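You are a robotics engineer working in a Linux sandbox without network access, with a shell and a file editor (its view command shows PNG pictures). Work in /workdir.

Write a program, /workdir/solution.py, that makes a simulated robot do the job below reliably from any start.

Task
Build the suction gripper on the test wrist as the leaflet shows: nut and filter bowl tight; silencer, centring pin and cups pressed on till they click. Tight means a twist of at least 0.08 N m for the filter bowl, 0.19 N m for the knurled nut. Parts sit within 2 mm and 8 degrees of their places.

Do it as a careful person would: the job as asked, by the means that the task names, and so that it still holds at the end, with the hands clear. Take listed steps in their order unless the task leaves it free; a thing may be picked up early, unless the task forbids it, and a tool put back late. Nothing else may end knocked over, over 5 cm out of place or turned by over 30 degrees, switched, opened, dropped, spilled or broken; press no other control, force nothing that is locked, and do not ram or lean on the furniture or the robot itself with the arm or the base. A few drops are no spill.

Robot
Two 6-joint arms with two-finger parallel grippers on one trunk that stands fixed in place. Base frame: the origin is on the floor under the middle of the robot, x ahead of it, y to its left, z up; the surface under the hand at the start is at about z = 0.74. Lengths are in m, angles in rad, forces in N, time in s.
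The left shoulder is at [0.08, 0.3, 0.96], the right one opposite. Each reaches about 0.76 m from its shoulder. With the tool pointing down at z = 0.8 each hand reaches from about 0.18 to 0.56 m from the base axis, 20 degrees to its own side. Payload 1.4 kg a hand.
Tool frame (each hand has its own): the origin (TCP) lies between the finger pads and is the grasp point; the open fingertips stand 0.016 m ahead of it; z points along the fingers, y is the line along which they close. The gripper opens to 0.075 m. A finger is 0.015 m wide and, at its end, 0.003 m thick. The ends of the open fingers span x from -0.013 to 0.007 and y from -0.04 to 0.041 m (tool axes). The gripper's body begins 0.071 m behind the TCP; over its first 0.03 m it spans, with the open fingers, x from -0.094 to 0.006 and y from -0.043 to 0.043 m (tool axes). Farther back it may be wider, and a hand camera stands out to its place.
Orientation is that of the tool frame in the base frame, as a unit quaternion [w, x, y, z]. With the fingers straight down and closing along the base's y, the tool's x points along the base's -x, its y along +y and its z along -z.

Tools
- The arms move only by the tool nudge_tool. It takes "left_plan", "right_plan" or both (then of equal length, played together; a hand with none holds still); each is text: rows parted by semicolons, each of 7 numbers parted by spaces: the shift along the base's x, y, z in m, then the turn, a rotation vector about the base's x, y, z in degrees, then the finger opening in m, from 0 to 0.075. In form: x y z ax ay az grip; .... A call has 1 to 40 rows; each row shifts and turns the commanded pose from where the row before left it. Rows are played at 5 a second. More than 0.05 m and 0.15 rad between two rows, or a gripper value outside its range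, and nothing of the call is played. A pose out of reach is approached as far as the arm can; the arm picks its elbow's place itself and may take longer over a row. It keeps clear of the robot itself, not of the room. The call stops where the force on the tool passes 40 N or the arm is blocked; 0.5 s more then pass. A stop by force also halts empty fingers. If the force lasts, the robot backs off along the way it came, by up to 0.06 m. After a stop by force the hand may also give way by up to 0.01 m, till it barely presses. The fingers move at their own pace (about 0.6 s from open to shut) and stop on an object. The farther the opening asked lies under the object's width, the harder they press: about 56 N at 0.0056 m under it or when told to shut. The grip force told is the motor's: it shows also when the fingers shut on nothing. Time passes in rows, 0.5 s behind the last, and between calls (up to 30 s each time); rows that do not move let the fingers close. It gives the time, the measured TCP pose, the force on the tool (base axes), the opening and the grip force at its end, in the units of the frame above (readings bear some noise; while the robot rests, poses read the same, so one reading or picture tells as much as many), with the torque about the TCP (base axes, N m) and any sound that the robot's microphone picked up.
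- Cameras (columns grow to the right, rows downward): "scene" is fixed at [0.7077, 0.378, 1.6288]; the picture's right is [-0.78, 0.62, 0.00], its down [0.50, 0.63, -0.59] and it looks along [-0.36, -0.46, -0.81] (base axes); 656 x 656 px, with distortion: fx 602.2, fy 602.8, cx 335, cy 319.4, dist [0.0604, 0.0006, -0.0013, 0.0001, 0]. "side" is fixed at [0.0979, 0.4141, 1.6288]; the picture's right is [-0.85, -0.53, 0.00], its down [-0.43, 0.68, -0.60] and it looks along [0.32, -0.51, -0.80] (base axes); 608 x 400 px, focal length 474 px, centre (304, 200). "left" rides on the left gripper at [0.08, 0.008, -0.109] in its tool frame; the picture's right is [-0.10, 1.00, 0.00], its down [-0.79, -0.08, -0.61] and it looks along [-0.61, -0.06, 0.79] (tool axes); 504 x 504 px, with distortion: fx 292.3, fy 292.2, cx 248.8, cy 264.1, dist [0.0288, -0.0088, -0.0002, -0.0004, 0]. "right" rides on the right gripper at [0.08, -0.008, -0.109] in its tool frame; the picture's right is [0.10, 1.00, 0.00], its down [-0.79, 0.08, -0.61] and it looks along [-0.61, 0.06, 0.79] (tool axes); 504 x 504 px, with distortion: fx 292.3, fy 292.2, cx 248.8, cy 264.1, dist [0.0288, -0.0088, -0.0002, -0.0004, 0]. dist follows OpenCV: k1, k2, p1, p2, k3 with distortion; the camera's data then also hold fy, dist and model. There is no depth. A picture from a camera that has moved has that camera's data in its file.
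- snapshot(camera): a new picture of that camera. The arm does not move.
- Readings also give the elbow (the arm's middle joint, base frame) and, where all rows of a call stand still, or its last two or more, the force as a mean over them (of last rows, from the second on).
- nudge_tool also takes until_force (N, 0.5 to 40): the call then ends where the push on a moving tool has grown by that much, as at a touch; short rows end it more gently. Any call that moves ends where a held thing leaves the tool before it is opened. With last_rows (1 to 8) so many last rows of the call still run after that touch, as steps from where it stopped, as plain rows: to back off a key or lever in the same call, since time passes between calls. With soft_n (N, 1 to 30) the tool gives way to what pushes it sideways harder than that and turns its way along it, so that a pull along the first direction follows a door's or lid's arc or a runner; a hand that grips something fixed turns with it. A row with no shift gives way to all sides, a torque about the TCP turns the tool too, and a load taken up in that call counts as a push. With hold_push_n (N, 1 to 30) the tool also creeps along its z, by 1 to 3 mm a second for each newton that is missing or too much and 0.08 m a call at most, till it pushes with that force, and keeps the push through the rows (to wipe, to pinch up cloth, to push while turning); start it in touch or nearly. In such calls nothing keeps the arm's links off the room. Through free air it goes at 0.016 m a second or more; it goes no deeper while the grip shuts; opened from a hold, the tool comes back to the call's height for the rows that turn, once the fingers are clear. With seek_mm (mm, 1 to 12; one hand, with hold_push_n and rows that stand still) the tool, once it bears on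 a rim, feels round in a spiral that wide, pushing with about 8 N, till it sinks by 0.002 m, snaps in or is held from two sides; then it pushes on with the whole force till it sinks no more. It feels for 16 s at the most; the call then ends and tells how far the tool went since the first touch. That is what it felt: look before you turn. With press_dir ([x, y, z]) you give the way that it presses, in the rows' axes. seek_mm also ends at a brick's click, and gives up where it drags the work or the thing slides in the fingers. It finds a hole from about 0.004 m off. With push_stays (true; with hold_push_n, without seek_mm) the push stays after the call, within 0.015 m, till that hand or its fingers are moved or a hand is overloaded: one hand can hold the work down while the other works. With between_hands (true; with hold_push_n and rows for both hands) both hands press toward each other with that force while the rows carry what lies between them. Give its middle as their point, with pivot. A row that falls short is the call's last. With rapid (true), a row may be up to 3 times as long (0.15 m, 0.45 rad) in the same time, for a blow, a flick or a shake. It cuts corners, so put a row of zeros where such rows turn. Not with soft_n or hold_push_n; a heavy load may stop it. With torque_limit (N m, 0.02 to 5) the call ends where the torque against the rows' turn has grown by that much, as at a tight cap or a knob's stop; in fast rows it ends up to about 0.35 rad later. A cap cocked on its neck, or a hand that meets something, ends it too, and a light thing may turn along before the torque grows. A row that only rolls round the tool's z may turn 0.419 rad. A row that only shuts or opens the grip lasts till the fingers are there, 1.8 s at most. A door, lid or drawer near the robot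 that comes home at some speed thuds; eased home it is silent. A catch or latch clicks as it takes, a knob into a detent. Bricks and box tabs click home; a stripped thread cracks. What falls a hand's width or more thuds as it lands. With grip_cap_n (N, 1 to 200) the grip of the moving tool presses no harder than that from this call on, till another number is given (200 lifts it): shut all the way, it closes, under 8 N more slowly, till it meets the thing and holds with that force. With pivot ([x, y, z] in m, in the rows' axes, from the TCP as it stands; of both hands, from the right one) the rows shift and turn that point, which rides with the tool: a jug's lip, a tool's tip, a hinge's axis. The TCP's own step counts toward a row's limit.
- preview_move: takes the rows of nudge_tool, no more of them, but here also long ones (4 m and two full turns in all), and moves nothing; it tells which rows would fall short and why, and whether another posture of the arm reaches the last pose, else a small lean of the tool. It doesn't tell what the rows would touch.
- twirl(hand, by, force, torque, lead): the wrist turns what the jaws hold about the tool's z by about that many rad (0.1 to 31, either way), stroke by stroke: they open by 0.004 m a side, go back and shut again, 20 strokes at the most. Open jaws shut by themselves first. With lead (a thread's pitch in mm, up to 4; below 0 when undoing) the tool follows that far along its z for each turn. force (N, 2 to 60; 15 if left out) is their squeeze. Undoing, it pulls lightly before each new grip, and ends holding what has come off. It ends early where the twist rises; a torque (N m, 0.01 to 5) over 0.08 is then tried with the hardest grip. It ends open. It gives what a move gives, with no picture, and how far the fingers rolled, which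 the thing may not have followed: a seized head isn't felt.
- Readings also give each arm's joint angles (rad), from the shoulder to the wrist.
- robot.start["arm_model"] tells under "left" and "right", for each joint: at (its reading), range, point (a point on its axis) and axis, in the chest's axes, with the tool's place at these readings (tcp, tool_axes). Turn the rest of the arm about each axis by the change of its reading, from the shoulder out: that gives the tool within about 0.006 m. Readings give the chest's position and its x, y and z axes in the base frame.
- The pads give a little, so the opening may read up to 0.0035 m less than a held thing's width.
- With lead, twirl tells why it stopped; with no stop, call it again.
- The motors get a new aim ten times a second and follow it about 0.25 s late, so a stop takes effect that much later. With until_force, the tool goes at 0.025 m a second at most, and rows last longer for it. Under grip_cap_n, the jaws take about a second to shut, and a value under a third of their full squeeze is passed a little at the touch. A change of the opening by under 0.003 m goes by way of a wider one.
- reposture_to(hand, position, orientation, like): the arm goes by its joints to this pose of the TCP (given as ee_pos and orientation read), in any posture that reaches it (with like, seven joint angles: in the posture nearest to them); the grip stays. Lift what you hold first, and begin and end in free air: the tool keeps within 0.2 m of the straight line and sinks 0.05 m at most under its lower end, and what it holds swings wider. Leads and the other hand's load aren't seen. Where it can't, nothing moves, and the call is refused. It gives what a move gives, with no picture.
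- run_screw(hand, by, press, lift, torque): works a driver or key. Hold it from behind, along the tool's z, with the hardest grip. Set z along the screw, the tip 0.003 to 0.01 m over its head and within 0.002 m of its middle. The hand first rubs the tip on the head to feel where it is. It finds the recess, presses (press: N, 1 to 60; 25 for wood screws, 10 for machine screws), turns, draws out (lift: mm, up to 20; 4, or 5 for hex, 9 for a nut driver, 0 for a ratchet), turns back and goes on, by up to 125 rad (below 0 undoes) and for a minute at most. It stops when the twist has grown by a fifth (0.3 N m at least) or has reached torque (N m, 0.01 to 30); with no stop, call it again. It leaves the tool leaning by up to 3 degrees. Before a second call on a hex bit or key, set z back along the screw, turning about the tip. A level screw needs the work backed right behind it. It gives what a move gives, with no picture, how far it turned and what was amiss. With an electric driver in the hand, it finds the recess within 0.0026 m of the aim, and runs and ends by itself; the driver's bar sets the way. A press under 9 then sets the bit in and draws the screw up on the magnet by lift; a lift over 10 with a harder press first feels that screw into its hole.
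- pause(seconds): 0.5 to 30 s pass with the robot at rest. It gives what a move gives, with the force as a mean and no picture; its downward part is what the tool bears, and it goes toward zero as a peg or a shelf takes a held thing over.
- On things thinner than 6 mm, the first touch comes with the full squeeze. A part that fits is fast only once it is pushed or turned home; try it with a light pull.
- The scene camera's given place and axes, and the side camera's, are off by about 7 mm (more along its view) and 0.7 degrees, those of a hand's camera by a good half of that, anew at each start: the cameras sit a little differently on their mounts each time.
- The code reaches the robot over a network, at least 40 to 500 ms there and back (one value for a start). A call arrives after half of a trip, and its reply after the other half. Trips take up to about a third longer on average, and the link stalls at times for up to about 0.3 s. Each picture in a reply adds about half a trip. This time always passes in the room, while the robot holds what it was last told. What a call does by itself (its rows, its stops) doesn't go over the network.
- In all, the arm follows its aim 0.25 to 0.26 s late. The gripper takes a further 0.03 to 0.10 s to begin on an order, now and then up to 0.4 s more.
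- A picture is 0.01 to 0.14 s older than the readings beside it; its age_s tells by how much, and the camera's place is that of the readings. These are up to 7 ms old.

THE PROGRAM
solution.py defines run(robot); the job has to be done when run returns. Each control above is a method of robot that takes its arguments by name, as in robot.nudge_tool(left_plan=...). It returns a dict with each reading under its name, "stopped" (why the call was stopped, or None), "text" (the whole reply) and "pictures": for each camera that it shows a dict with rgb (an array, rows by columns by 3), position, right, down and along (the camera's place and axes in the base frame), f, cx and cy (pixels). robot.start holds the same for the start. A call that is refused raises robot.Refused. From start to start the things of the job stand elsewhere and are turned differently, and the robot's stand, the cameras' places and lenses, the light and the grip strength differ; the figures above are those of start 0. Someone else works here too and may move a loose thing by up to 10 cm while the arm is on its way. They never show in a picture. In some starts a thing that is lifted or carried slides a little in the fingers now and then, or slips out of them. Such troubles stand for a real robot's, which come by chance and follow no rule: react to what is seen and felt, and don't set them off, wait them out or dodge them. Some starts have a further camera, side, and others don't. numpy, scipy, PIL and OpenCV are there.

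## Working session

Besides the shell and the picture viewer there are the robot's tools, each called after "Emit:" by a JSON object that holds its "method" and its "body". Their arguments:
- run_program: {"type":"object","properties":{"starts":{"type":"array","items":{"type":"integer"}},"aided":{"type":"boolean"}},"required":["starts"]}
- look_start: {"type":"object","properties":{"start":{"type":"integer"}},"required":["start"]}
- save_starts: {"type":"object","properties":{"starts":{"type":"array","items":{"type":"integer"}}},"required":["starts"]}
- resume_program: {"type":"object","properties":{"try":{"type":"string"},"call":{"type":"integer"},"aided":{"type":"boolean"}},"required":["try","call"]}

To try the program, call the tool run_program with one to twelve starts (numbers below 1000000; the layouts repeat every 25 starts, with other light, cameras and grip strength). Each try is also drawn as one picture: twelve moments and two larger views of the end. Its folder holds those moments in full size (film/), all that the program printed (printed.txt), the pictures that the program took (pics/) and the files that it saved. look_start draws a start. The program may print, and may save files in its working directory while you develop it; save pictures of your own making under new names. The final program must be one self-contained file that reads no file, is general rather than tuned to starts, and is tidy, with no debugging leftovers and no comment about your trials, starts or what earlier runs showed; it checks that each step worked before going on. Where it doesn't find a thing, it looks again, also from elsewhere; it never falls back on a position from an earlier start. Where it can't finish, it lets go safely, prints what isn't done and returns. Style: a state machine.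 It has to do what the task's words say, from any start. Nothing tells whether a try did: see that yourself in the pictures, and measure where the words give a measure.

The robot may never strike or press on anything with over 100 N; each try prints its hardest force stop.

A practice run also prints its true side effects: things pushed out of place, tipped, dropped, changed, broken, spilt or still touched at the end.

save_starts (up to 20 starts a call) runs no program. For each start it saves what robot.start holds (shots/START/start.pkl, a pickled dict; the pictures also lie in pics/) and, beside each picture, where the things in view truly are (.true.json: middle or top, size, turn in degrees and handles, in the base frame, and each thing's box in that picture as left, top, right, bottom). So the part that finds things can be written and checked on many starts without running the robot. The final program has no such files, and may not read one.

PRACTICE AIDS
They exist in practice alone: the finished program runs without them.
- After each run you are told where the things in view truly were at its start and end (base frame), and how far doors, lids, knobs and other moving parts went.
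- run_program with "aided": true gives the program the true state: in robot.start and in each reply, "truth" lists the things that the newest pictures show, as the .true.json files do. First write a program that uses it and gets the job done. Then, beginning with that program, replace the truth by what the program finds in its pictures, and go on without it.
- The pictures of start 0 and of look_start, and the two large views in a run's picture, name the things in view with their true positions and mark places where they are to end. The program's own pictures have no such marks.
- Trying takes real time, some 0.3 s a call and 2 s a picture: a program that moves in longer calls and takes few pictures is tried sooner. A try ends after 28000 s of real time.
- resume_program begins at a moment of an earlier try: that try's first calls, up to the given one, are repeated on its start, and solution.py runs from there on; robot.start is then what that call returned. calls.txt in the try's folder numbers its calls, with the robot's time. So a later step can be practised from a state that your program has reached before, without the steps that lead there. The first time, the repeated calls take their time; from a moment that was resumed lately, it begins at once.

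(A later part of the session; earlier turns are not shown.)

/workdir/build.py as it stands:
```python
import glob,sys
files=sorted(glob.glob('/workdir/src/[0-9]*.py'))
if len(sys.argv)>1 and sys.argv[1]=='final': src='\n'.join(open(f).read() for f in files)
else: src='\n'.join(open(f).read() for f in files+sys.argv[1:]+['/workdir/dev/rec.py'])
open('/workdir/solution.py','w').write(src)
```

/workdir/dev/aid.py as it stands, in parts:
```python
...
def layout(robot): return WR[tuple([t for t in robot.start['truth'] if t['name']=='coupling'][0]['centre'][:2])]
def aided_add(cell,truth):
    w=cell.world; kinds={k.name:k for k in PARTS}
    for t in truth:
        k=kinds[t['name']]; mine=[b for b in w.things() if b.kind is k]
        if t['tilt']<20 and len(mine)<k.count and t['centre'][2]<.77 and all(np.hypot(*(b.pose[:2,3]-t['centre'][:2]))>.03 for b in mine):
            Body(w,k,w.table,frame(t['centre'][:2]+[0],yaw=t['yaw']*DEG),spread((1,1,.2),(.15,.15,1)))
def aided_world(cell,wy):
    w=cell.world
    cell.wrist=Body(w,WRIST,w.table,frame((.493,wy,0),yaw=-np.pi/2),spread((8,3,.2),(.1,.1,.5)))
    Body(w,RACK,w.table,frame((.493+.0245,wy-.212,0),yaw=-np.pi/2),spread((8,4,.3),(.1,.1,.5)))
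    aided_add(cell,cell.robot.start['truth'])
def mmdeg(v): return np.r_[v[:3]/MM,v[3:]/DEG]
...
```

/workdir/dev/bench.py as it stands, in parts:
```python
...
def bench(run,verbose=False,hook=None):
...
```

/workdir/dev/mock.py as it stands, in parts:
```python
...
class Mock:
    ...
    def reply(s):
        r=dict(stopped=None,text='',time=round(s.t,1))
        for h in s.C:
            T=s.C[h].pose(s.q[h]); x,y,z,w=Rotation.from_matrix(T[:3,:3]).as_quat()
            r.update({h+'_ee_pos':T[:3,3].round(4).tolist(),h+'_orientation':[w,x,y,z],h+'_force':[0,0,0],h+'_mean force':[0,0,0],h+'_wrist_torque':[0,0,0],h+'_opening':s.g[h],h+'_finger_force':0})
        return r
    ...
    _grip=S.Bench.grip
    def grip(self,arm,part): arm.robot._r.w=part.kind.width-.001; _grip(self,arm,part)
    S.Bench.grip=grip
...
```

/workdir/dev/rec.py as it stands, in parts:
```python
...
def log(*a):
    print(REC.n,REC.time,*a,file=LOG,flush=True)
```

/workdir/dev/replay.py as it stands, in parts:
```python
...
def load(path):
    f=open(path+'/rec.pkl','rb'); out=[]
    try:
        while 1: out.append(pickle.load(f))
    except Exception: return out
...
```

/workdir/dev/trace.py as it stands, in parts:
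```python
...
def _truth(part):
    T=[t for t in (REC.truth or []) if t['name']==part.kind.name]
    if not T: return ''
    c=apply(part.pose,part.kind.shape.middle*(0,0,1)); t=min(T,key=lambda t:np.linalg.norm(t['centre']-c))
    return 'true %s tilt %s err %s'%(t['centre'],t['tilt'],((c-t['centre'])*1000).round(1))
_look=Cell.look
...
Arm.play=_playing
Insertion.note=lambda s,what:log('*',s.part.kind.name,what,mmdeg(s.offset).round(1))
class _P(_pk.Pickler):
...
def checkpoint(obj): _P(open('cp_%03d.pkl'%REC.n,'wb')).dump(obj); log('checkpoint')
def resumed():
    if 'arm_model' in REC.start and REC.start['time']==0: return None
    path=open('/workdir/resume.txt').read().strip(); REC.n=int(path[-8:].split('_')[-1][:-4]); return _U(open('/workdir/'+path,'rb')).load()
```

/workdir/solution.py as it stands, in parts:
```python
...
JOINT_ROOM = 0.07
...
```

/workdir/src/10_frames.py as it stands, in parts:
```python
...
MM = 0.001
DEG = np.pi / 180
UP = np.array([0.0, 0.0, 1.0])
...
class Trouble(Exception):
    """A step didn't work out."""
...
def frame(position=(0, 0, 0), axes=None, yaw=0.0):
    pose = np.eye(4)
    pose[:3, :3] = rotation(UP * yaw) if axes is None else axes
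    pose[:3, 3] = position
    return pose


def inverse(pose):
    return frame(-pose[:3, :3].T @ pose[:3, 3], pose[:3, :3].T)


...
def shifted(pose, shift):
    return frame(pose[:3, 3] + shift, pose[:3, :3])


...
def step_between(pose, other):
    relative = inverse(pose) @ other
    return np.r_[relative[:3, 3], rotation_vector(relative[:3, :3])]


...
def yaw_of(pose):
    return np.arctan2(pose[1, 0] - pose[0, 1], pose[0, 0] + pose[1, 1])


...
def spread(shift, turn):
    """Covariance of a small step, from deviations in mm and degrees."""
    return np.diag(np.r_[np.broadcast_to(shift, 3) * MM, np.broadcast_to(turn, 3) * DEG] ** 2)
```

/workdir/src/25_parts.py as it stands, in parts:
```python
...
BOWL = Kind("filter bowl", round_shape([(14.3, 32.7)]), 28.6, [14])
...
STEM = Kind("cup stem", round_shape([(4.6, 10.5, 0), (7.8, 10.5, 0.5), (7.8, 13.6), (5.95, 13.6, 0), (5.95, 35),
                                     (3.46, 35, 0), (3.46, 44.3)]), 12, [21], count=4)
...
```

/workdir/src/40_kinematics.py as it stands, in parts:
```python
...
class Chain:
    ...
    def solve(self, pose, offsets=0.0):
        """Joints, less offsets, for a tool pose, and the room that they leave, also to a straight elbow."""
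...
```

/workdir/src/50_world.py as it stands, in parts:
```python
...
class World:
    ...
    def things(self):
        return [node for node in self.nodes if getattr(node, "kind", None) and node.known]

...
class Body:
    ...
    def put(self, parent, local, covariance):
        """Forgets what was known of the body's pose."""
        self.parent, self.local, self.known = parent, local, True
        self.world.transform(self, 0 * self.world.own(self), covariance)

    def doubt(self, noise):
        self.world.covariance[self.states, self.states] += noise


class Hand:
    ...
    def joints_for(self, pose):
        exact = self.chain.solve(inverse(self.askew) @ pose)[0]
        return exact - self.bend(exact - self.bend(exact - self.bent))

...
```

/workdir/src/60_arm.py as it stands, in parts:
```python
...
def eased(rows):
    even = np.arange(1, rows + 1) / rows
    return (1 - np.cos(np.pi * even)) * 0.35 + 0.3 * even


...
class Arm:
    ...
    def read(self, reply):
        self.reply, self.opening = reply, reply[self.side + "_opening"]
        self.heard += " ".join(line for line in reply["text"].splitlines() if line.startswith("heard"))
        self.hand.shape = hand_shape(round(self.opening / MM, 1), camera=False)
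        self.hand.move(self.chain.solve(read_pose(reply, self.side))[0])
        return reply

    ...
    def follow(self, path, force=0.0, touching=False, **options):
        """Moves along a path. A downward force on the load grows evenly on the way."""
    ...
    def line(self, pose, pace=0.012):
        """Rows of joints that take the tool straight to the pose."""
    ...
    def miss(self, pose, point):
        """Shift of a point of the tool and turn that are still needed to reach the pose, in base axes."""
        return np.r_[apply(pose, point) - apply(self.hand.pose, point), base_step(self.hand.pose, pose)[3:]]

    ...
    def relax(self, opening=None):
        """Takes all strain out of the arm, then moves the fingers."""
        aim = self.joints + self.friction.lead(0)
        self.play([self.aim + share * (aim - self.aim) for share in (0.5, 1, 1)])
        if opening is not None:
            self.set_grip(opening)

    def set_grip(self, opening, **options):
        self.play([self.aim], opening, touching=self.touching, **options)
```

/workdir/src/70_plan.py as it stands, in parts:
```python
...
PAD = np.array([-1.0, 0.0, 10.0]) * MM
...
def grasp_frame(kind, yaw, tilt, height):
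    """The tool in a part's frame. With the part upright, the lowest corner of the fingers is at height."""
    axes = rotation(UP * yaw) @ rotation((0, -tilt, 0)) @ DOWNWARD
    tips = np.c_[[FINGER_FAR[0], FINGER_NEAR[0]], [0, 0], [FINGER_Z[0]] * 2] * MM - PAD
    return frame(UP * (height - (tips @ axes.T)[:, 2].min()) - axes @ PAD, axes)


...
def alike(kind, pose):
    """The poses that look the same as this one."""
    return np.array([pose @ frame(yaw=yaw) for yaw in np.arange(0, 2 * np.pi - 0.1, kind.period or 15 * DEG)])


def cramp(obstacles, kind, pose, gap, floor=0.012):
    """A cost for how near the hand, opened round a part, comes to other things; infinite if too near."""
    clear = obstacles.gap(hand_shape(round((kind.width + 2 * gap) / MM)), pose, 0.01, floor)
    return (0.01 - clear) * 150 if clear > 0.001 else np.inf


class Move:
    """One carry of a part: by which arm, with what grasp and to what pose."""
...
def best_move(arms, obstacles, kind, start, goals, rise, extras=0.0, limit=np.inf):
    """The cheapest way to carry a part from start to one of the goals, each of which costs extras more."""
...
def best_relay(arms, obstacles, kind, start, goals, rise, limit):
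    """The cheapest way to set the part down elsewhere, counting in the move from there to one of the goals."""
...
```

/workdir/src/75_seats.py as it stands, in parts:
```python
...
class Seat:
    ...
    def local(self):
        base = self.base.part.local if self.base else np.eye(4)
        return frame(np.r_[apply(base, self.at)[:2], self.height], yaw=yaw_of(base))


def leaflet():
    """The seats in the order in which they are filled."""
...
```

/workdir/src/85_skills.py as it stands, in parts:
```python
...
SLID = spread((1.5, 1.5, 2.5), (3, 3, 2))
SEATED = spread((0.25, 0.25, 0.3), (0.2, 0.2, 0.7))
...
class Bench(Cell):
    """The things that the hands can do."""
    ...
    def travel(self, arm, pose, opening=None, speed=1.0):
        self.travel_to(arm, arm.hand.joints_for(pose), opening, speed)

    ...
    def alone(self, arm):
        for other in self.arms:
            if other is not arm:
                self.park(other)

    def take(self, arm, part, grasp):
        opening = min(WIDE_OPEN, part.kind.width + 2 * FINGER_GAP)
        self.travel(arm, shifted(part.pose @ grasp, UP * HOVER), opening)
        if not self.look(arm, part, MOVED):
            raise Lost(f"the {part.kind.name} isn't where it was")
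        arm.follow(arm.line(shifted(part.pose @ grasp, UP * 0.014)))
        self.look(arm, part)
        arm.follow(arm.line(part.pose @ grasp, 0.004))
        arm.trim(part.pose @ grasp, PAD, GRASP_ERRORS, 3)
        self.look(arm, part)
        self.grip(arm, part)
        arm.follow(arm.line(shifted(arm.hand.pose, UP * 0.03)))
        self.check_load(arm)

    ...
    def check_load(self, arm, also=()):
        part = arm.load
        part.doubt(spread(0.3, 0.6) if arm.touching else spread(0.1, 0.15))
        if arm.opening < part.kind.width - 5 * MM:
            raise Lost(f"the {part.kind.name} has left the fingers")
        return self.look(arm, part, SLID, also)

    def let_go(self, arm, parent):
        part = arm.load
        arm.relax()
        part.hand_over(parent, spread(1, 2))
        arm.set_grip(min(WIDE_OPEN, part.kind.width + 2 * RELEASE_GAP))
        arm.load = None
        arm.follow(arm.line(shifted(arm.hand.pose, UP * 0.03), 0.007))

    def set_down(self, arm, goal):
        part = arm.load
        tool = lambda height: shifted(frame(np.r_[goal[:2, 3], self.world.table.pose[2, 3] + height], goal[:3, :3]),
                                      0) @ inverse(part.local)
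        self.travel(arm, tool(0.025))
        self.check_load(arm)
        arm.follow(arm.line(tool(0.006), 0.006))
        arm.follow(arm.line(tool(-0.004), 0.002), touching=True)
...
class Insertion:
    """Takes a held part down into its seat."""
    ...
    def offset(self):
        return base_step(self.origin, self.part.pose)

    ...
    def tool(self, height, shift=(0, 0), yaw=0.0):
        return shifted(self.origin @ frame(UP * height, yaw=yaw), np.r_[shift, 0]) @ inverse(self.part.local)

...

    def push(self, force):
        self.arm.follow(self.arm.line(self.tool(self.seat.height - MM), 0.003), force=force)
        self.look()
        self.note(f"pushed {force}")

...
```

```bash
cd /workdir && export OMP_NUM_THREADS=1 OPENBLAS_NUM_THREADS=1 && cat > dev/ed.py <<'E'
def sub(path,a,b):
    s=open('/workdir/'+path).read(); assert s.count(a)==1,(path,a,s.count(a)); open('/workdir/'+path,'w').write(s.replace(a,b))
E
cat > src/87_screw.py <<'E'
# ---------------------------------------------------------------- screwing

TURN_GAP = 6 * MM
TURN_STEP = 10 * DEG


class Screwing:
    """Turns a part that sits on its thread, stroke by stroke. The hand goes round the part's own axis."""

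    def __init__(self, bench, seat):
        self.bench, self.seat, self.part = bench, seat, seat.part
        self.opening = self.part.kind.width + 2 * TURN_GAP
        self.arm, self.grasps = self.longest_stroke(bench.arms)

    @property
    def axis(self):
        return frame(self.part.pose[:3, 3])

    @property
    def height(self):
        return self.part.local[2, 3]

    def longest_stroke(self, arms):
        """An arm and its grasps, in clockwise order, that get the farthest round the part."""
        kind, obstacles, best = self.part.kind, self.bench.obstacles(self.part), (0, None, [])
        yaws = np.arange(17, -18, -1) * TURN_STEP
        for arm, tilt in itertools.product(arms, np.arange(0, 46, 5) * DEG):
            grasps = np.array([grasp_frame(kind, yaw, tilt, kind.heights[0]) for yaw in yaws])
            free = arm.hand.solve(self.axis @ grasps)[1] > JOINT_ROOM + 0.03
            if free.sum() - 5 * tilt <= best[0]:
                continue
            free[free] = [cramp(obstacles, kind, pose, TURN_GAP) < 1.2 for pose in self.axis @ grasps[free]]
            for run in np.split(np.arange(len(yaws)), np.flatnonzero(np.diff(free)) + 1):
                if free[run[0]] and len(run) > 3 and len(run) - 5 * tilt > best[0]:
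                    best = (len(run) - 5 * tilt, arm, grasps[run])
        if not best[1]:
            raise Trouble(f"no hand has room to turn the {kind.name}")
        return best[1:]

    def arc(self, grasps, pace):
        """Rows of joints that take the hand through the grasps, at about pace steps a row."""
        hand, first = self.arm.hand, self.axis @ grasps[0]
        angle = TURN_STEP * (len(grasps) - 1) * np.sign(yaw_of(grasps[1] @ inverse(grasps[0])))
        shares = eased(int(len(grasps) / pace) + 1)
        poses = np.array([self.axis @ frame(yaw=share * angle) @ grasps[0] for share in shares])
        joints = hand.solve(poses)[0]
        start, end = self.arm.joints - hand.solve(first)[0], hand.joints_for(poses[-1]) - joints[-1]
        return list(joints + np.outer((1 - shares) ** 3, start) + np.outer(shares, end))

    def approach(self):
        arm, middle = self.arm, len(self.grasps) // 2
        self.bench.alone(arm)
        self.bench.travel(arm, shifted(self.axis @ self.grasps[middle], UP * 0.03), self.opening)
        self.look()
        arm.follow(arm.line(self.axis @ self.grasps[middle], 0.006))
        arm.follow(self.arc(self.grasps[middle::-1], 0.7))

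    def look(self):
        self.part.doubt(spread((0.5, 0.5, 0.5), 0.2))
        return self.bench.look(self.arm, self.part)

    def stroke(self, squeeze, push):
        arm = self.arm
        arm.relax()
        arm.set_grip(0.0, grip_cap_n=squeeze)
        arm.follow(self.arc(self.grasps, 0.6), force=push, touching=True)
        self.note("turned")
        arm.relax()
        arm.set_grip(self.opening, grip_cap_n=200)

    def wind_back(self):
        self.arm.follow(self.arc(self.grasps[::-1], 0.7))

    def leave(self):
        self.arm.follow(self.arc(self.grasps[:len(self.grasps) // 2 - 1:-1], 0.7))
        self.bench.withdraw(self.arm)

    def note(self, what):
        pass
E
python - <<'E'
import sys; sys.path.insert(0,'dev'); from ed import sub
sub('src/85_skills.py','''        arm.load = None
        arm.follow(arm.line(shifted(arm.hand.pose, UP * 0.03), 0.007))
''','''        arm.load = None
        self.withdraw(arm)

    def withdraw(self, arm, length=0.03):
        """Takes the hand straight up, or where it can't reach that, back along its fingers."""
        pose = shifted(arm.hand.pose, UP * length)
        if arm.hand.solve(pose)[1] < JOINT_ROOM:
            pose = arm.hand.pose @ frame(-UP * length)
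        arm.follow(arm.line(pose, 0.007))
''')
sub('src/85_skills.py','''        arm.follow(arm.line(shifted(arm.hand.pose, UP * 0.03)))
        self.check_load(arm)''','''        self.withdraw(arm)
        self.check_load(arm)''')
sub('dev/trace.py',"Insertion.note=","Screwing.note=lambda s,what:log('*',s.part.kind.name,what,'h %.1f'%(s.height/MM),s.arm.reply[s.arm.side+'_wrist_torque'],(s.arm.aim-s.arm.joints).round(3)*1000,s.arm.heard)\nInsertion.note=")
sub('dev/trace.py',"return 'true %s tilt %s err %s'%(t['centre'],t['tilt'],","return 'true %s %s yaw %s tilt %s err %s'%(t['centre'],t['foot_top_z'],t['yaw'],t['tilt'],")
sub('dev/trace.py',"log('*',s.part.kind.name,what,mmdeg(s.offset).round(1))","log('*',s.part.kind.name,what,mmdeg(s.offset).round(1),s.arm.reply[s.arm.side+'_force'],s.arm.heard)")
E
cat > dev/e5.py <<'E'
def screw(b,seat):
    s=Screwing(b,seat); arm=s.arm; log('stroke',arm.side,len(s.grasps),np.degrees(np.arccos(-s.grasps[0][2,2]))); s.approach(); over=0; arm.heard=''
    for k in range(45):
        s.look(); log('* before',k,(s.arm.miss(s.axis@s.grasps[0],PAD)*1000).round(1))
        s.stroke([15,15,25,25,40,200][over],3 if k<2 else 1)
        if over or abs(TZ[0])>.3 or k>8 and seat.kind is BOWL: over+=1
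        if over>5: break
        if k<44: s.wind_back()
    s.look(); s.leave(); print('screwed',k,round(s.height/MM,1),end='; ')
TZ=[0]
_note=Screwing.note
def _n(s,w): TZ[0]=s.arm.reply[s.arm.side+'_wrist_torque'][2]; _note(s,w)
Screwing.note=_n
def do_seat(b,seat):
    w=b.world; aided_add(b,REC.truth)
    P=[p for p in w.things() if p.kind is seat.kind and not p.seat]
    if not P or seat.base and not seat.base.part: return log('no part')
    part=min(P,key=lambda p:np.linalg.norm(p.pose[:3,3]-b.wrist.pose[:3,3])); rise=seat.gates[0]-seat.height+.016
    for k in range(3):
        goals=alike(seat.kind,b.wrist.pose@seat.local)
        ob=b.obstacles(part); m=best_move(b.arms,ob,seat.kind,part.pose,goals,rise)
        r=best_relay(b.arms,ob,seat.kind,part.pose,goals,rise,m.cost) if m.cost>2 else Move(); mv=r if r.arm else m
        log('=====',seat.kind.name,'relay' if r.arm else '',mv.cost,mv.arm and (mv.arm.side,round(np.degrees(np.arccos(-mv.grasp[2,2])))))
        if not mv.arm: return
        arm=mv.arm; b.alone(arm); b.take(arm,part,mv.grasp); log('inhand',mmdeg(step_between(inverse(mv.grasp),part.local)).round(1))
        if not r.arm: break
        b.set_down(arm,mv.goal)
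    ins=Insertion(b,arm,seat,mv.goal); arm.heard=''
    try: ins.run()
    except Trouble as e: log('TROUBLE',e)
    ins.push(3)
    if seat.click:
        for f in (6,10,14,19,25,32):
            ins.push(f)
            if 'click' in arm.heard: break
    b.let_go(arm,b.wrist); ok=b.look(arm,part,SLID); off=ins.offset; log('RESULT',seat.kind.name,ok,mmdeg(off).round(1))
    print(seat.kind.name[:4],mmdeg(off)[2].round(1),end='; ')
    seat.part=part; part.seat=seat
    part.put(b.wrist,seat.local@frame(UP*(off[2]-seat.height)*(seat.click or seat.torque>0 or seat.kind is STEM),yaw=ins.yaw),SEATED)
def run(robot):
    b=resumed()
    if not b:
        b=Bench(robot); n,wy=layout(robot); aided_world(b,wy); b.seats=leaflet()
        for arm in b.arms: b.look(arm)
        b.seats=b.seats[:6] if n in (21,) else b.seats[:2]+b.seats[6:]
    for seat in b.seats:
        if not seat.part: checkpoint(b); do_seat(b,seat)
        if seat.torque and seat.part and not seat.done: checkpoint(b); screw(b,seat)
        seat.done=True
E
sed -i 's/def grip(self,arm,part): arm.robot._r.w=part.kind.width-.001; _grip(self,arm,part)/def grip(self,arm,part): arm.robot._r.w=part.kind.width-.001; _grip(self,arm,part)/' dev/mock.py
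python - <<'E'
import json,glob
for f in glob.glob('/workdir/shots/21/pics/*.true.json')[:1]: print(json.load(open(f))['things'][0])
E
python build.py dev/aid.py dev/trace.py dev/e5.py && time python dev/mock.py 21 5 15 16; grep -E "=====|stroke |TROUBLE" /tmp/mock/log.txt | head -40
```

```text
{'name': 'coupling', 'centre': [0.35, -0.099, 0.749], 'size': [0.056, 0.056, 0.019], 'yaw': -78.0, 'tilt': 0, 'foot_top_z': [0.74, 0.759], 'box': [219, 218, 244, 237]}
coup 49.2; ejec 61.1; filt 86.8; nozz 70.2; filt 81.0; screwed 14 81.0; sile 33.2; calls 300 sim 568.5 cpu 13
coup 48.4; ejec 60.1; mani 82.1; cup  77.1; cup  82.2; cup  78.9; cup  77.8; keep 99.6; knur 99.7; CRASH ~~~~~^^^^^^^^^^^^
  File "/workdir/solution.py", line 1496, in longest_stroke
    raise Trouble(f"no hand has room to turn the {kind.name}")
solution.Trouble: no hand has room to turn the knurled nut

calls 274 sim 356.5 cpu 18
coup 46.6; ejec 57.5; mani 79.8; cup  76.7; cup  74.8; cup  77.1; cup  79.0; keep 97.8; knur 99.5; CRASH ~~~~~^^^^^^^^^^^^
  File "/workdir/solution.py", line 1496, in longest_stroke
    raise Trouble(f"no hand has room to turn the {kind.name}")
solution.Trouble: no hand has room to turn the knurled nut

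calls 269 sim 347.2 cpu 43
coup 48.6; ejec 60.2; mani 82.0; cup  77.6; cup  78.6; cup  80.8; cup  74.8; keep 99.5; knur 102.4; CRASH ~~~~~^^^^^^^^^^^^
  File "/workdir/solution.py", line 1496, in longest_stroke
    raise Trouble(f"no hand has room to turn the {kind.name}")
solution.Trouble: no hand has room to turn the knurled nut

calls 251 sim 321.5 cpu 46
2 0.0 ===== coupling  1.9422455458906998 ('left', 20)
31 38.6 ===== ejector body  1.5547160260247144 ('left', 15)
58 73.2 ===== manifold  1.48383798702036 ('left', 15)
85 108.8 ===== cup stem  1.720464101929101 ('left', 20)
108 136.2 ===== cup stem relay 3.4374405464744098 ('right', 45)
128 166.9 ===== cup stem  0.28648290668414184 ('left', 15)
152 198.0 ===== cup stem  0.18668064223511321 ('left', 15)
175 223.2 ===== cup stem  1.2202039278643675 ('right', 25)
199 254.9 ===== keeper plate  1.3528254793835286 ('left', 15)
228 292.1 ===== knurled nut  0.3166908689003448 ('left', 15)
real	2m21.095s
user	1m49.515s
sys	0m11.172s
```

```bash
cd /workdir && export OMP_NUM_THREADS=1 OPENBLAS_NUM_THREADS=1 && python - <<'E'
import sys; sys.path.insert(0,'dev'); from ed import sub
sub('src/85_skills.py','''    def push(self, force):
        self.arm.follow(self.arm.line(self.tool(self.seat.height - MM), 0.003), force=force)
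''','''    def sink(self):
        """Lowers the part till something carries it."""
        while self.offset[2] > self.seat.height + 2 * MM:
            before = self.offset[2]
            self.arm.follow(self.arm.line(self.tool(max(before - 8 * MM, self.seat.height - MM)), 0.003), force=1)
            self.look()
            self.note("lowered")
            if before - self.offset[2] < 4 * MM:
                break

    def push(self, force):
        self.arm.follow([self.arm.hand.joints_for(self.tool(self.offset[2] - 2 * MM))] * 4, force=force)
''')
sub('dev/e5.py','''    ins.push(3)
''','''    ins.sink(); ins.push(3)
''')
sub('dev/e5.py','(off[2]-seat.height)*(seat.click','max(off[2]-seat.height,-.001)*(seat.click')
sub('dev/e5.py','n in (21,)','n in (21,17)')
E
python build.py dev/aid.py dev/trace.py dev/e5.py && time python dev/mock.py 15; grep -E "stroke |TROUBLE" /tmp/mock/log.txt | head -4
```

```text
coup 31.7; ejec 42.5; mani 72.6; cup  65.4; cup  76.5; cup  78.4; cup  80.0; keep 92.8; knur 99.5; screwed 44 111.0; cent -229.0; suct -274.0; suct -236.3; suct -177.5; suct -181.6; calls 813 sim 1326.0 cpu 75
303 378.7 stroke left 14 29.999999999999993
309 387.1     relax stroke 3 lag [0, -3, -3, 0, 0, 0] F [0, 0, 0] T [0, 0, 0] op 36.0/0  
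310 388.0     set_grip stroke 1 lag [0, -3, -3, 0, 0, 0] F [0, 0, 0] T [0, 0, 0] op 23.0/0  
311 393.7     follow stroke 25 lag [-7, 20, -18, 18, -13, -13] F [0, 0, 0] T [0, 0, 0] op 23.0/0  
real	1m36.250s
user	1m9.172s
sys	0m6.938s
```

Emit:
{"method": "run_program", "body": {"starts": [21,17,5,15,16], "aided": true}}

```text
start 21: the program ran to its end; ended at 499 s after 212 calls; force stops 0; side effects: vg bowl is still touched; picture: runs/016_start21/film.png
truly, at the start (base frame, m): coupling middle [0.35, -0.099, 0.749], turned -78.0 degrees; ejector body middle [0.292, -0.194, 0.762], turned -175.0 degrees; nozzle cartridge middle [0.468, -0.31, 0.755], turned -53.0 degrees; filter element middle [0.54, -0.089, 0.75], turned -61.0 degrees; manifold middle [0.34, 0.089, 0.746], turned -45.0 degrees; keeper plate middle [0.541, -0.014, 0.744], turned 85.0 degrees; cup stem middle [0.37, -0.46, 0.762], turned -21.0 degrees; cup stem middle [0.269, -0.439, 0.762], turned -7.0 degrees; cup stem middle [0.594, -0.497, 0.762], turned 144.0 degrees; cup stem middle [0.258, -0.255, 0.762], turned -94.0 degrees; silencer middle [0.463, -0.47, 0.754], turned -6.0 degrees; filter bowl middle [0.61, -0.433, 0.757], turned -87.0 degrees; knurled nut middle [0.604, -0.133, 0.751], turned 109.0 degrees; centring pin middle [0.373, -0.363, 0.752], turned 77.0 degrees; suction cup middle [0.439, -0.11, 0.751], turned 70.0 degrees; suction cup middle [0.386, -0.272, 0.751], turned 33.0 degrees
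truly, at the end (base frame, m): coupling middle [0.493, -0.203, 0.805], turned -88.0 degrees; ejector body middle [0.493, -0.203, 0.829], turned -87.0 degrees; nozzle cartridge middle [0.496, -0.259, 0.83], turned -86.0 degrees; filter element middle [0.49, -0.147, 0.845], turned -75.0 degrees; manifold middle [0.34, 0.089, 0.746], turned -45.0 degrees; keeper plate middle [0.541, -0.014, 0.744], turned 85.0 degrees; cup stem middle [0.37, -0.46, 0.762], turned -21.0 degrees; cup stem middle [0.269, -0.439, 0.762], turned -7.0 degrees; cup stem middle [0.594, -0.497, 0.762], turned 144.0 degrees; cup stem middle [0.258, -0.255, 0.762], turned -94.0 degrees; silencer middle [0.463, -0.47, 0.754], turned -6.0 degrees; filter bowl middle [0.49, -0.147, 0.846], turned -59.0 degrees; knurled nut middle [0.604, -0.133, 0.751], turned 109.0 degrees; centring pin middle [0.373, -0.363, 0.752], turned 77.0 degrees; suction cup middle [0.439, -0.11, 0.751], turned 70.0 degrees; suction cup middle [0.386, -0.272, 0.751], turned 33.0 degrees
coup 55.3; ejec 66.8; filt 95.2; nozz 76.0; filt 93.9; CRASH 
    r=_play(self,aims,*a,**k); import sys; f=sys._getframe
  File "solution.py", line 883, in play
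    raise Trouble(f"the {self.side} arm was stopped")
<run_path>.Trouble: the right arm was stopped

calls 212 sim 498.7 cpu 74

start 17: the program ran to its end; ended at 542 s after 268 calls; force stops 0; side effects: vg bowl is still touched; picture: runs/016_start17/film.png
truly, at the start (base frame, m): coupling middle [0.315, 0.222, 0.749], turned -20.0 degrees; ejector body middle [0.477, 0.134, 0.762], turned -153.0 degrees; nozzle cartridge middle [0.33, -0.247, 0.755], turned -167.0 degrees; filter element middle [0.252, -0.013, 0.75], turned 148.0 degrees; manifold middle [0.391, 0.022, 0.746], turned 170.0 degrees; keeper plate middle [0.456, 0.274, 0.744], turned 175.0 degrees; cup stem middle [0.443, -0.309, 0.762], turned 166.0 degrees; cup stem middle [0.381, -0.186, 0.762], turned -144.0 degrees; cup stem middle [0.463, -0.163, 0.762], turned -88.0 degrees; cup stem middle [0.304, -0.31, 0.762], turned -39.0 degrees; silencer middle [0.458, -0.208, 0.754], turned 19.0 degrees; filter bowl middle [0.618, -0.14, 0.757], turned 6.0 degrees; knurled nut middle [0.598, 0.066, 0.751], turned 179.0 degrees; centring pin middle [0.656, -0.281, 0.752], turned -34.0 degrees; suction cup middle [0.328, -0.172, 0.751], turned 85.0 degrees; suction cup middle [0.287, -0.255, 0.751], turned -12.0 degrees
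truly, at the end (base frame, m): coupling middle [0.493, -0.003, 0.805], turned -88.0 degrees; ejector body middle [0.493, -0.003, 0.829], turned -87.0 degrees; nozzle cartridge middle [0.496, -0.058, 0.83], turned -172.0 degrees; filter element middle [0.491, 0.053, 0.845], turned -165.0 degrees; manifold middle [0.391, 0.022, 0.746], turned 170.0 degrees; keeper plate middle [0.456, 0.274, 0.744], turned 175.0 degrees; cup stem middle [0.443, -0.309, 0.762], turned 166.0 degrees; cup stem middle [0.381, -0.186, 0.762], turned -144.0 degrees; cup stem middle [0.463, -0.163, 0.762], turned -88.0 degrees; cup stem middle [0.304, -0.31, 0.762], turned -39.0 degrees; silencer middle [0.458, -0.208, 0.754], turned 19.0 degrees; filter bowl middle [0.49, 0.053, 0.846], turned 32.0 degrees; knurled nut middle [0.598, 0.066, 0.751], turned 179.0 degrees; centring pin middle [0.656, -0.281, 0.752], turned -34.0 degrees; suction cup middle [0.328, -0.172, 0.751], turned 85.0 degrees; suction cup middle [0.287, -0.255, 0.751], turned -12.0 degrees
coup 54.8; ejec 66.6; filt 94.1; nozz 71.8; filt 94.1; CRASH g
    r=_play(self,aims,*a,**k); import sys; f=sys._getframe
  File "solution.py", line 883, in play
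    raise Trouble(f"the {self.side} arm was stopped")
<run_path>.Trouble: the left arm was stopped

calls 268 sim 541.8 cpu 97

start 5: the program ran to its end; ended at 140 s after 74 calls; force stops 0; side effects: none; picture: runs/016_start5/film.png
truly, at the start (base frame, m): coupling middle [0.364, -0.048, 0.749], turned -38.0 degrees; ejector body middle [0.511, 0.057, 0.762], turned -9.0 degrees; nozzle cartridge middle [0.278, -0.395, 0.755], turned 49.0 degrees; filter element middle [0.356, -0.442, 0.75], turned -75.0 degrees; manifold middle [0.29, 0.089, 0.746], turned 90.0 degrees; keeper plate middle [0.553, 0.158, 0.744], turned -143.0 degrees; cup stem middle [0.553, -0.018, 0.762], turned 102.0 degrees; cup stem middle [0.381, -0.296, 0.762], turned 73.0 degrees; cup stem middle [0.607, -0.132, 0.762], turned 52.0 degrees; cup stem middle [0.549, -0.305, 0.762], turned -147.0 degrees; silencer middle [0.259, -0.134, 0.754], turned 142.0 degrees; filter bowl middle [0.605, -0.219, 0.757], turned 118.0 degrees; knurled nut middle [0.393, 0.11, 0.751], turned 109.0 degrees; centring pin middle [0.338, -0.232, 0.752], turned -16.0 degrees; suction cup middle [0.381, -0.208, 0.751], turned 113.0 degrees; suction cup middle [0.389, -0.152, 0.751], turned -38.0 degrees
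truly, at the end (base frame, m): coupling middle [0.493, -0.103, 0.805], turned -90.0 degrees; ejector body middle [0.439, 0.014, 0.762], turned -113.0 degrees; nozzle cartridge middle [0.278, -0.395, 0.755], turned 49.0 degrees; filter element middle [0.356, -0.442, 0.75], turned -75.0 degrees; manifold middle [0.29, 0.089, 0.746], turned 90.0 degrees; keeper plate middle [0.553, 0.158, 0.744], turned -143.0 degrees; cup stem middle [0.553, -0.018, 0.762], turned 102.0 degrees; cup stem middle [0.381, -0.296, 0.762], turned 73.0 degrees; cup stem middle [0.607, -0.132, 0.762], turned 52.0 degrees; cup stem middle [0.549, -0.305, 0.762], turned -147.0 degrees; silencer middle [0.259, -0.134, 0.754], turned 142.0 degrees; filter bowl middle [0.605, -0.219, 0.757], turned 118.0 degrees; knurled nut middle [0.393, 0.11, 0.751], turned 109.0 degrees; centring pin middle [0.338, -0.232, 0.752], turned -16.0 degrees; suction cup middle [0.381, -0.208, 0.751], turned 113.0 degrees; suction cup middle [0.389, -0.152, 0.751], turned -38.0 degrees
coup 55.7; CRASH ^^^^^^^^^^^^^^^^^^^^^^^^^^^^^^^^^^^^
  File "solution.py", line 1332, in check_load
    raise Lost(f"the {part.kind.name} has left the fingers")
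<run_path>.Lost: the ejector body has left the fingers

calls 74 sim 140.1 cpu 27

start 15: the program ran to its end; ended at 260 s after 139 calls; force stops 0; side effects: vg manifold is still touched; picture: runs/016_start15/film.png
truly, at the start (base frame, m): coupling middle [0.318, 0.017, 0.749], turned 90.0 degrees; ejector body middle [0.31, 0.114, 0.762], turned -13.0 degrees; nozzle cartridge middle [0.424, -0.312, 0.755], turned 153.0 degrees; filter element middle [0.333, -0.254, 0.75], turned -141.0 degrees; manifold middle [0.503, 0.181, 0.746], turned 8.0 degrees; keeper plate middle [0.63, 0.263, 0.744], turned 30.0 degrees; cup stem middle [0.596, 0.034, 0.762], turned -90.0 degrees; cup stem middle [0.429, -0.27, 0.762], turned -18.0 degrees; cup stem middle [0.469, -0.191, 0.762], turned -160.0 degrees; cup stem middle [0.605, -0.281, 0.762], turned 80.0 degrees; silencer middle [0.285, -0.231, 0.754], turned -128.0 degrees; filter bowl middle [0.369, -0.058, 0.757], turned 48.0 degrees; knurled nut middle [0.302, 0.298, 0.751], turned -56.0 degrees; centring pin middle [0.464, -0.253, 0.752], turned -77.0 degrees; suction cup middle [0.447, 0.107, 0.751], turned -27.0 degrees; suction cup middle [0.27, -0.133, 0.751], turned -105.0 degrees
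truly, at the end (base frame, m): coupling middle [0.493, -0.003, 0.805], turned -90.0 degrees; ejector body middle [0.493, -0.003, 0.829], turned -89.0 degrees; nozzle cartridge middle [0.424, -0.312, 0.755], turned 153.0 degrees; filter element middle [0.333, -0.254, 0.75], turned -141.0 degrees; manifold middle [0.488, -0.002, 0.902], turned -91.0 degrees; keeper plate middle [0.63, 0.263, 0.744], turned 30.0 degrees; cup stem middle [0.596, 0.034, 0.762], turned -90.0 degrees; cup stem middle [0.429, -0.27, 0.762], turned -18.0 degrees; cup stem middle [0.469, -0.191, 0.762], turned -160.0 degrees; cup stem middle [0.605, -0.281, 0.762], turned 80.0 degrees; silencer middle [0.285, -0.231, 0.754], turned -128.0 degrees; filter bowl middle [0.369, -0.058, 0.757], turned 48.0 degrees; knurled nut middle [0.302, 0.298, 0.751], turned -56.0 degrees; centring pin middle [0.464, -0.253, 0.752], turned -77.0 degrees; suction cup middle [0.447, 0.107, 0.751], turned -27.0 degrees; suction cup middle [0.27, -0.133, 0.751], turned -105.0 degrees
coup 55.0; ejec 67.8; CRASH ~~~~~~~^^^^^^^^^^^^^^^^^^^^^^^^^^^^^^^^^^^^^^^^^^^^^^^^^^^^^^^^^^^^^^^
  File "solution.py", line 931, in line
    raise Trouble("a place is out of reach")
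<run_path>.Trouble: a place is out of reach

calls 139 sim 259.5 cpu 64

start 16: the program ran to its end; ended at 975 s after 450 calls; force stops 0; side effects: vg nut is still touched; picture: runs/016_start16/film.png
truly, at the start (base frame, m): coupling middle [0.333, 0.235, 0.749], turned -170.0 degrees; ejector body middle [0.348, 0.372, 0.762], turned -28.0 degrees; nozzle cartridge middle [0.455, -0.041, 0.755], turned 85.0 degrees; filter element middle [0.394, 0.24, 0.75], turned 134.0 degrees; manifold middle [0.326, 0.067, 0.746], turned -17.0 degrees; keeper plate middle [0.589, 0.274, 0.744], turned 176.0 degrees; cup stem middle [0.581, 0.116, 0.762], turned -63.0 degrees; cup stem middle [0.253, -0.203, 0.762], turned 96.0 degrees; cup stem middle [0.407, 0.176, 0.762], turned -130.0 degrees; cup stem middle [0.587, 0.042, 0.762], turned -36.0 degrees; silencer middle [0.632, -0.221, 0.754], turned -16.0 degrees; filter bowl middle [0.43, 0.005, 0.757], turned 164.0 degrees; knurled nut middle [0.525, 0.403, 0.751], turned 146.0 degrees; centring pin middle [0.391, -0.181, 0.752], turned -21.0 degrees; suction cup middle [0.348, -0.041, 0.751], turned 54.0 degrees; suction cup middle [0.34, -0.129, 0.751], turned -62.0 degrees
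truly, at the end (base frame, m): coupling middle [0.493, 0.097, 0.804], turned -91.0 degrees; ejector body middle [0.493, 0.097, 0.829], turned -92.0 degrees; nozzle cartridge middle [0.455, -0.041, 0.755], turned 85.0 degrees; filter element middle [0.394, 0.24, 0.75], turned 134.0 degrees; manifold middle [0.493, 0.097, 0.835], turned -92.0 degrees; keeper plate middle [0.493, 0.097, 0.848], turned 177.0 degrees; cup stem middle [0.517, 0.07, 0.854], turned -59.0 degrees; cup stem middle [0.466, 0.073, 0.854], turned 76.0 degrees; cup stem middle [0.469, 0.124, 0.854], turned -172.0 degrees; cup stem middle [0.52, 0.121, 0.854], turned -59.0 degrees; silencer middle [0.632, -0.221, 0.754], turned -16.0 degrees; filter bowl middle [0.43, 0.005, 0.757], turned 164.0 degrees; knurled nut middle [0.493, 0.097, 0.863], turned 44.0 degrees; centring pin middle [0.391, -0.181, 0.752], turned -21.0 degrees; suction cup middle [0.348, -0.041, 0.751], turned 54.0 degrees; suction cup middle [0.34, -0.129, 0.751], turned -62.0 degrees
coup 55.9; ejec 67.7; mani 89.2; cup  91.4; cup  91.4; cup  91.6; cup  92.0; keep 105.4; knur 121.5; CRASH g
    r=_play(self,aims,*a,**k); import sys; f=sys._getframe
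  File "solution.py", line 883, in play
    raise Trouble(f"the {self.side} arm was stopped")
<run_path>.Trouble: the left arm was stopped

calls 450 sim 974.7 cpu 180
```

```bash
cd /workdir && for s in 21 17; do echo == $s; grep -E "\*|=====|RESULT|TROUBLE|stroke (l|r)" runs/016_start$s/log.txt | sed -n '/= filter bowl/,$p' | cut -c1-170 | sed 's/filter bowl//' ; done
```

```text
== 21
123 247.9 =====   0.6731055894546769 ('right', 25)
143 288.2 *  lined up [  0.2  -0.6 113.8  -0.3   0.   -0.2] [-0.7, -1.1, 1.6] 
145 290.5 *  sunk [ -1.6  -0.8 104.8  -0.6   1.   -0.3] [-1.5, -0.7, 1.7] 
147 294.0 *  lowered [-2.4  1.3 95.7  0.1  0.5  0.5] [4.7, 2.4, 0.2] 
149 297.3 *  lowered [-0.4 -0.2 94.  -0.2  0.1  0.2] [-0.5, 1.2, 6.2] 
151 300.8 *  pushed 3 [ 0.2  0.  93.7 -0.4 -0.1  0.1] [1.9, 2.0, 8.7] 
155 307.6 RESULT  True [ 0.5 -0.  93.9  0.6 -2.4  0.2]
155 307.6 stroke right 23 5.000000000000356
160 321.8 * before 0 [  1.1   1.9   3.1   8.2 -11.   -0.8]
164 336.7 *  turned h 94.1 [0.0, -0.11, 0.07] [ -1. -23.  23.  15.   7. -12.] 
169 350.3 * before 1 [-0.1 -0.8 -1.6  4.9  3.2 -7.7]
172 364.2 *  turned h 94.1 [-0.12, 0.02, 0.07] [ -4. -14.  28.   6.  14. -17.] 
177 377.9 * before 2 [ 0.1 -1.3 -0.4 -0.3  5.5 -1.1]
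180 391.8 *  turned h 94.0 [-0.02, 0.1, 0.07] [ -4. -25.  24.  -1.  13. -13.] 
185 405.7 * before 3 [  0.3  -2.4  -1.5   0.8   1.8 -12.4]
188 419.7 *  turned h 93.3 [-0.02, -0.07, 0.08] [ -5. -26.  33. -11.  14. -18.] 
193 433.8 * before 4 [-0.2 -1.9  0.2 -0.2  0.9 -7.7]
196 447.4 *  turned h 93.1 [-0.03, -0.01, 0.28] [ -3. -27.  30.   8.   5. -38.] 
201 461.0 * before 5 [ 2.1 -1.7 -1.8  0.2  0.6 -5.4]
204 474.8 *  turned h 91.7 [0.02, 0.02, 0.25] [  3. -25.  37.  -2.  -4. -33.] 
209 488.9 * before 6 [ 0.2 -2.1  0.6 -1.6  0.7 -3. ]
    self.play(list(aims) + [aims[-1]], touching=touching or force > 0, **options)
    r=_play(self,aims,*a,**k); import sys; f=sys._getframe
== 17
184 338.9 =====   0.9041936777239463 ('right', 25)
205 373.4 *  lined up [ -1.7  -1.7 114.9  -1.7   0.7  -0.7] [5.8, 5.3, 0.9] 
207 375.4 *  sunk [ -2.7  -2.2 110.4  -2.    1.1  -0.9] [-4.5, -3.0, -0.7] 
209 378.1 *  lowered [-3.5 -0.8 95.9 -0.5  0.9 -0. ] [7.9, 7.3, 0.4] 
211 380.8 *  lowered [-1.1  0.2 95.3 -0.1  0.1  0.1] [8.2, 6.2, 2.2] 
213 383.4 *  pushed 3 [-0.7  0.5 94.6 -0.1  0.   0.2] [0.6, 1.1, 4.8] 
217 388.3 RESULT  True [-0.6  0.5 94.1  2.2 -1.9  0.2]
217 388.3 stroke left 19 10.000000000000012
223 405.4 * before 0 [-4.   1.7  1.1  6.8 17.6  7.5]
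226 416.4 *  turned h 93.7 [-0.05, -0.19, 0.04] [ -1.  17.   4.  25.  -3. -12.] 
230 426.5 * before 1 [  2.8  -3.2  -3.8  -8.2 -13.5  -2.1]
233 437.4 *  turned h 92.9 [-0.03, -0.07, 0.1] [  1.  32.   9.   2.  -0. -16.] 
237 447.5 * before 2 [ 0.9 -1.5 -1.7 -0.7  1.5 -0.5]
240 458.3 *  turned h 92.4 [0.05, -0.03, 0.07] [  2.  24. -12.  23.  -7. -15.] 
244 468.7 * before 3 [ 3.3 -1.6  1.4 -2.7 -2.7 -3.8]
247 479.9 *  turned h 92.2 [-0.02, -0.1, 0.1] [ -0.  18.  -1.  20.  -5. -13.] 
251 490.0 * before 4 [  3.2  -2.8   0.2  -7.9 -13.2  -6.5]
254 501.2 *  turned h 91.2 [0.06, -0.11, 0.05] [ -0.  19. -17.  30.  -6. -15.] 
258 511.7 * before 5 [  4.1  -2.3  -2.2 -11.5 -12.1   2.5]
261 522.8 *  turned h 90.4 [0.04, 0.02, 0.17] [  2.  25. -15.  23.  -7. -26.] 
265 533.2 * before 6 [ 1.3 -0.3 -3.1  3.1  4.9 -3.8]
    self.play(list(aims) + [aims[-1]], touching=touching or force > 0, **options)
    r=_play(self,aims,*a,**k); import sys; f=sys._getframe
```

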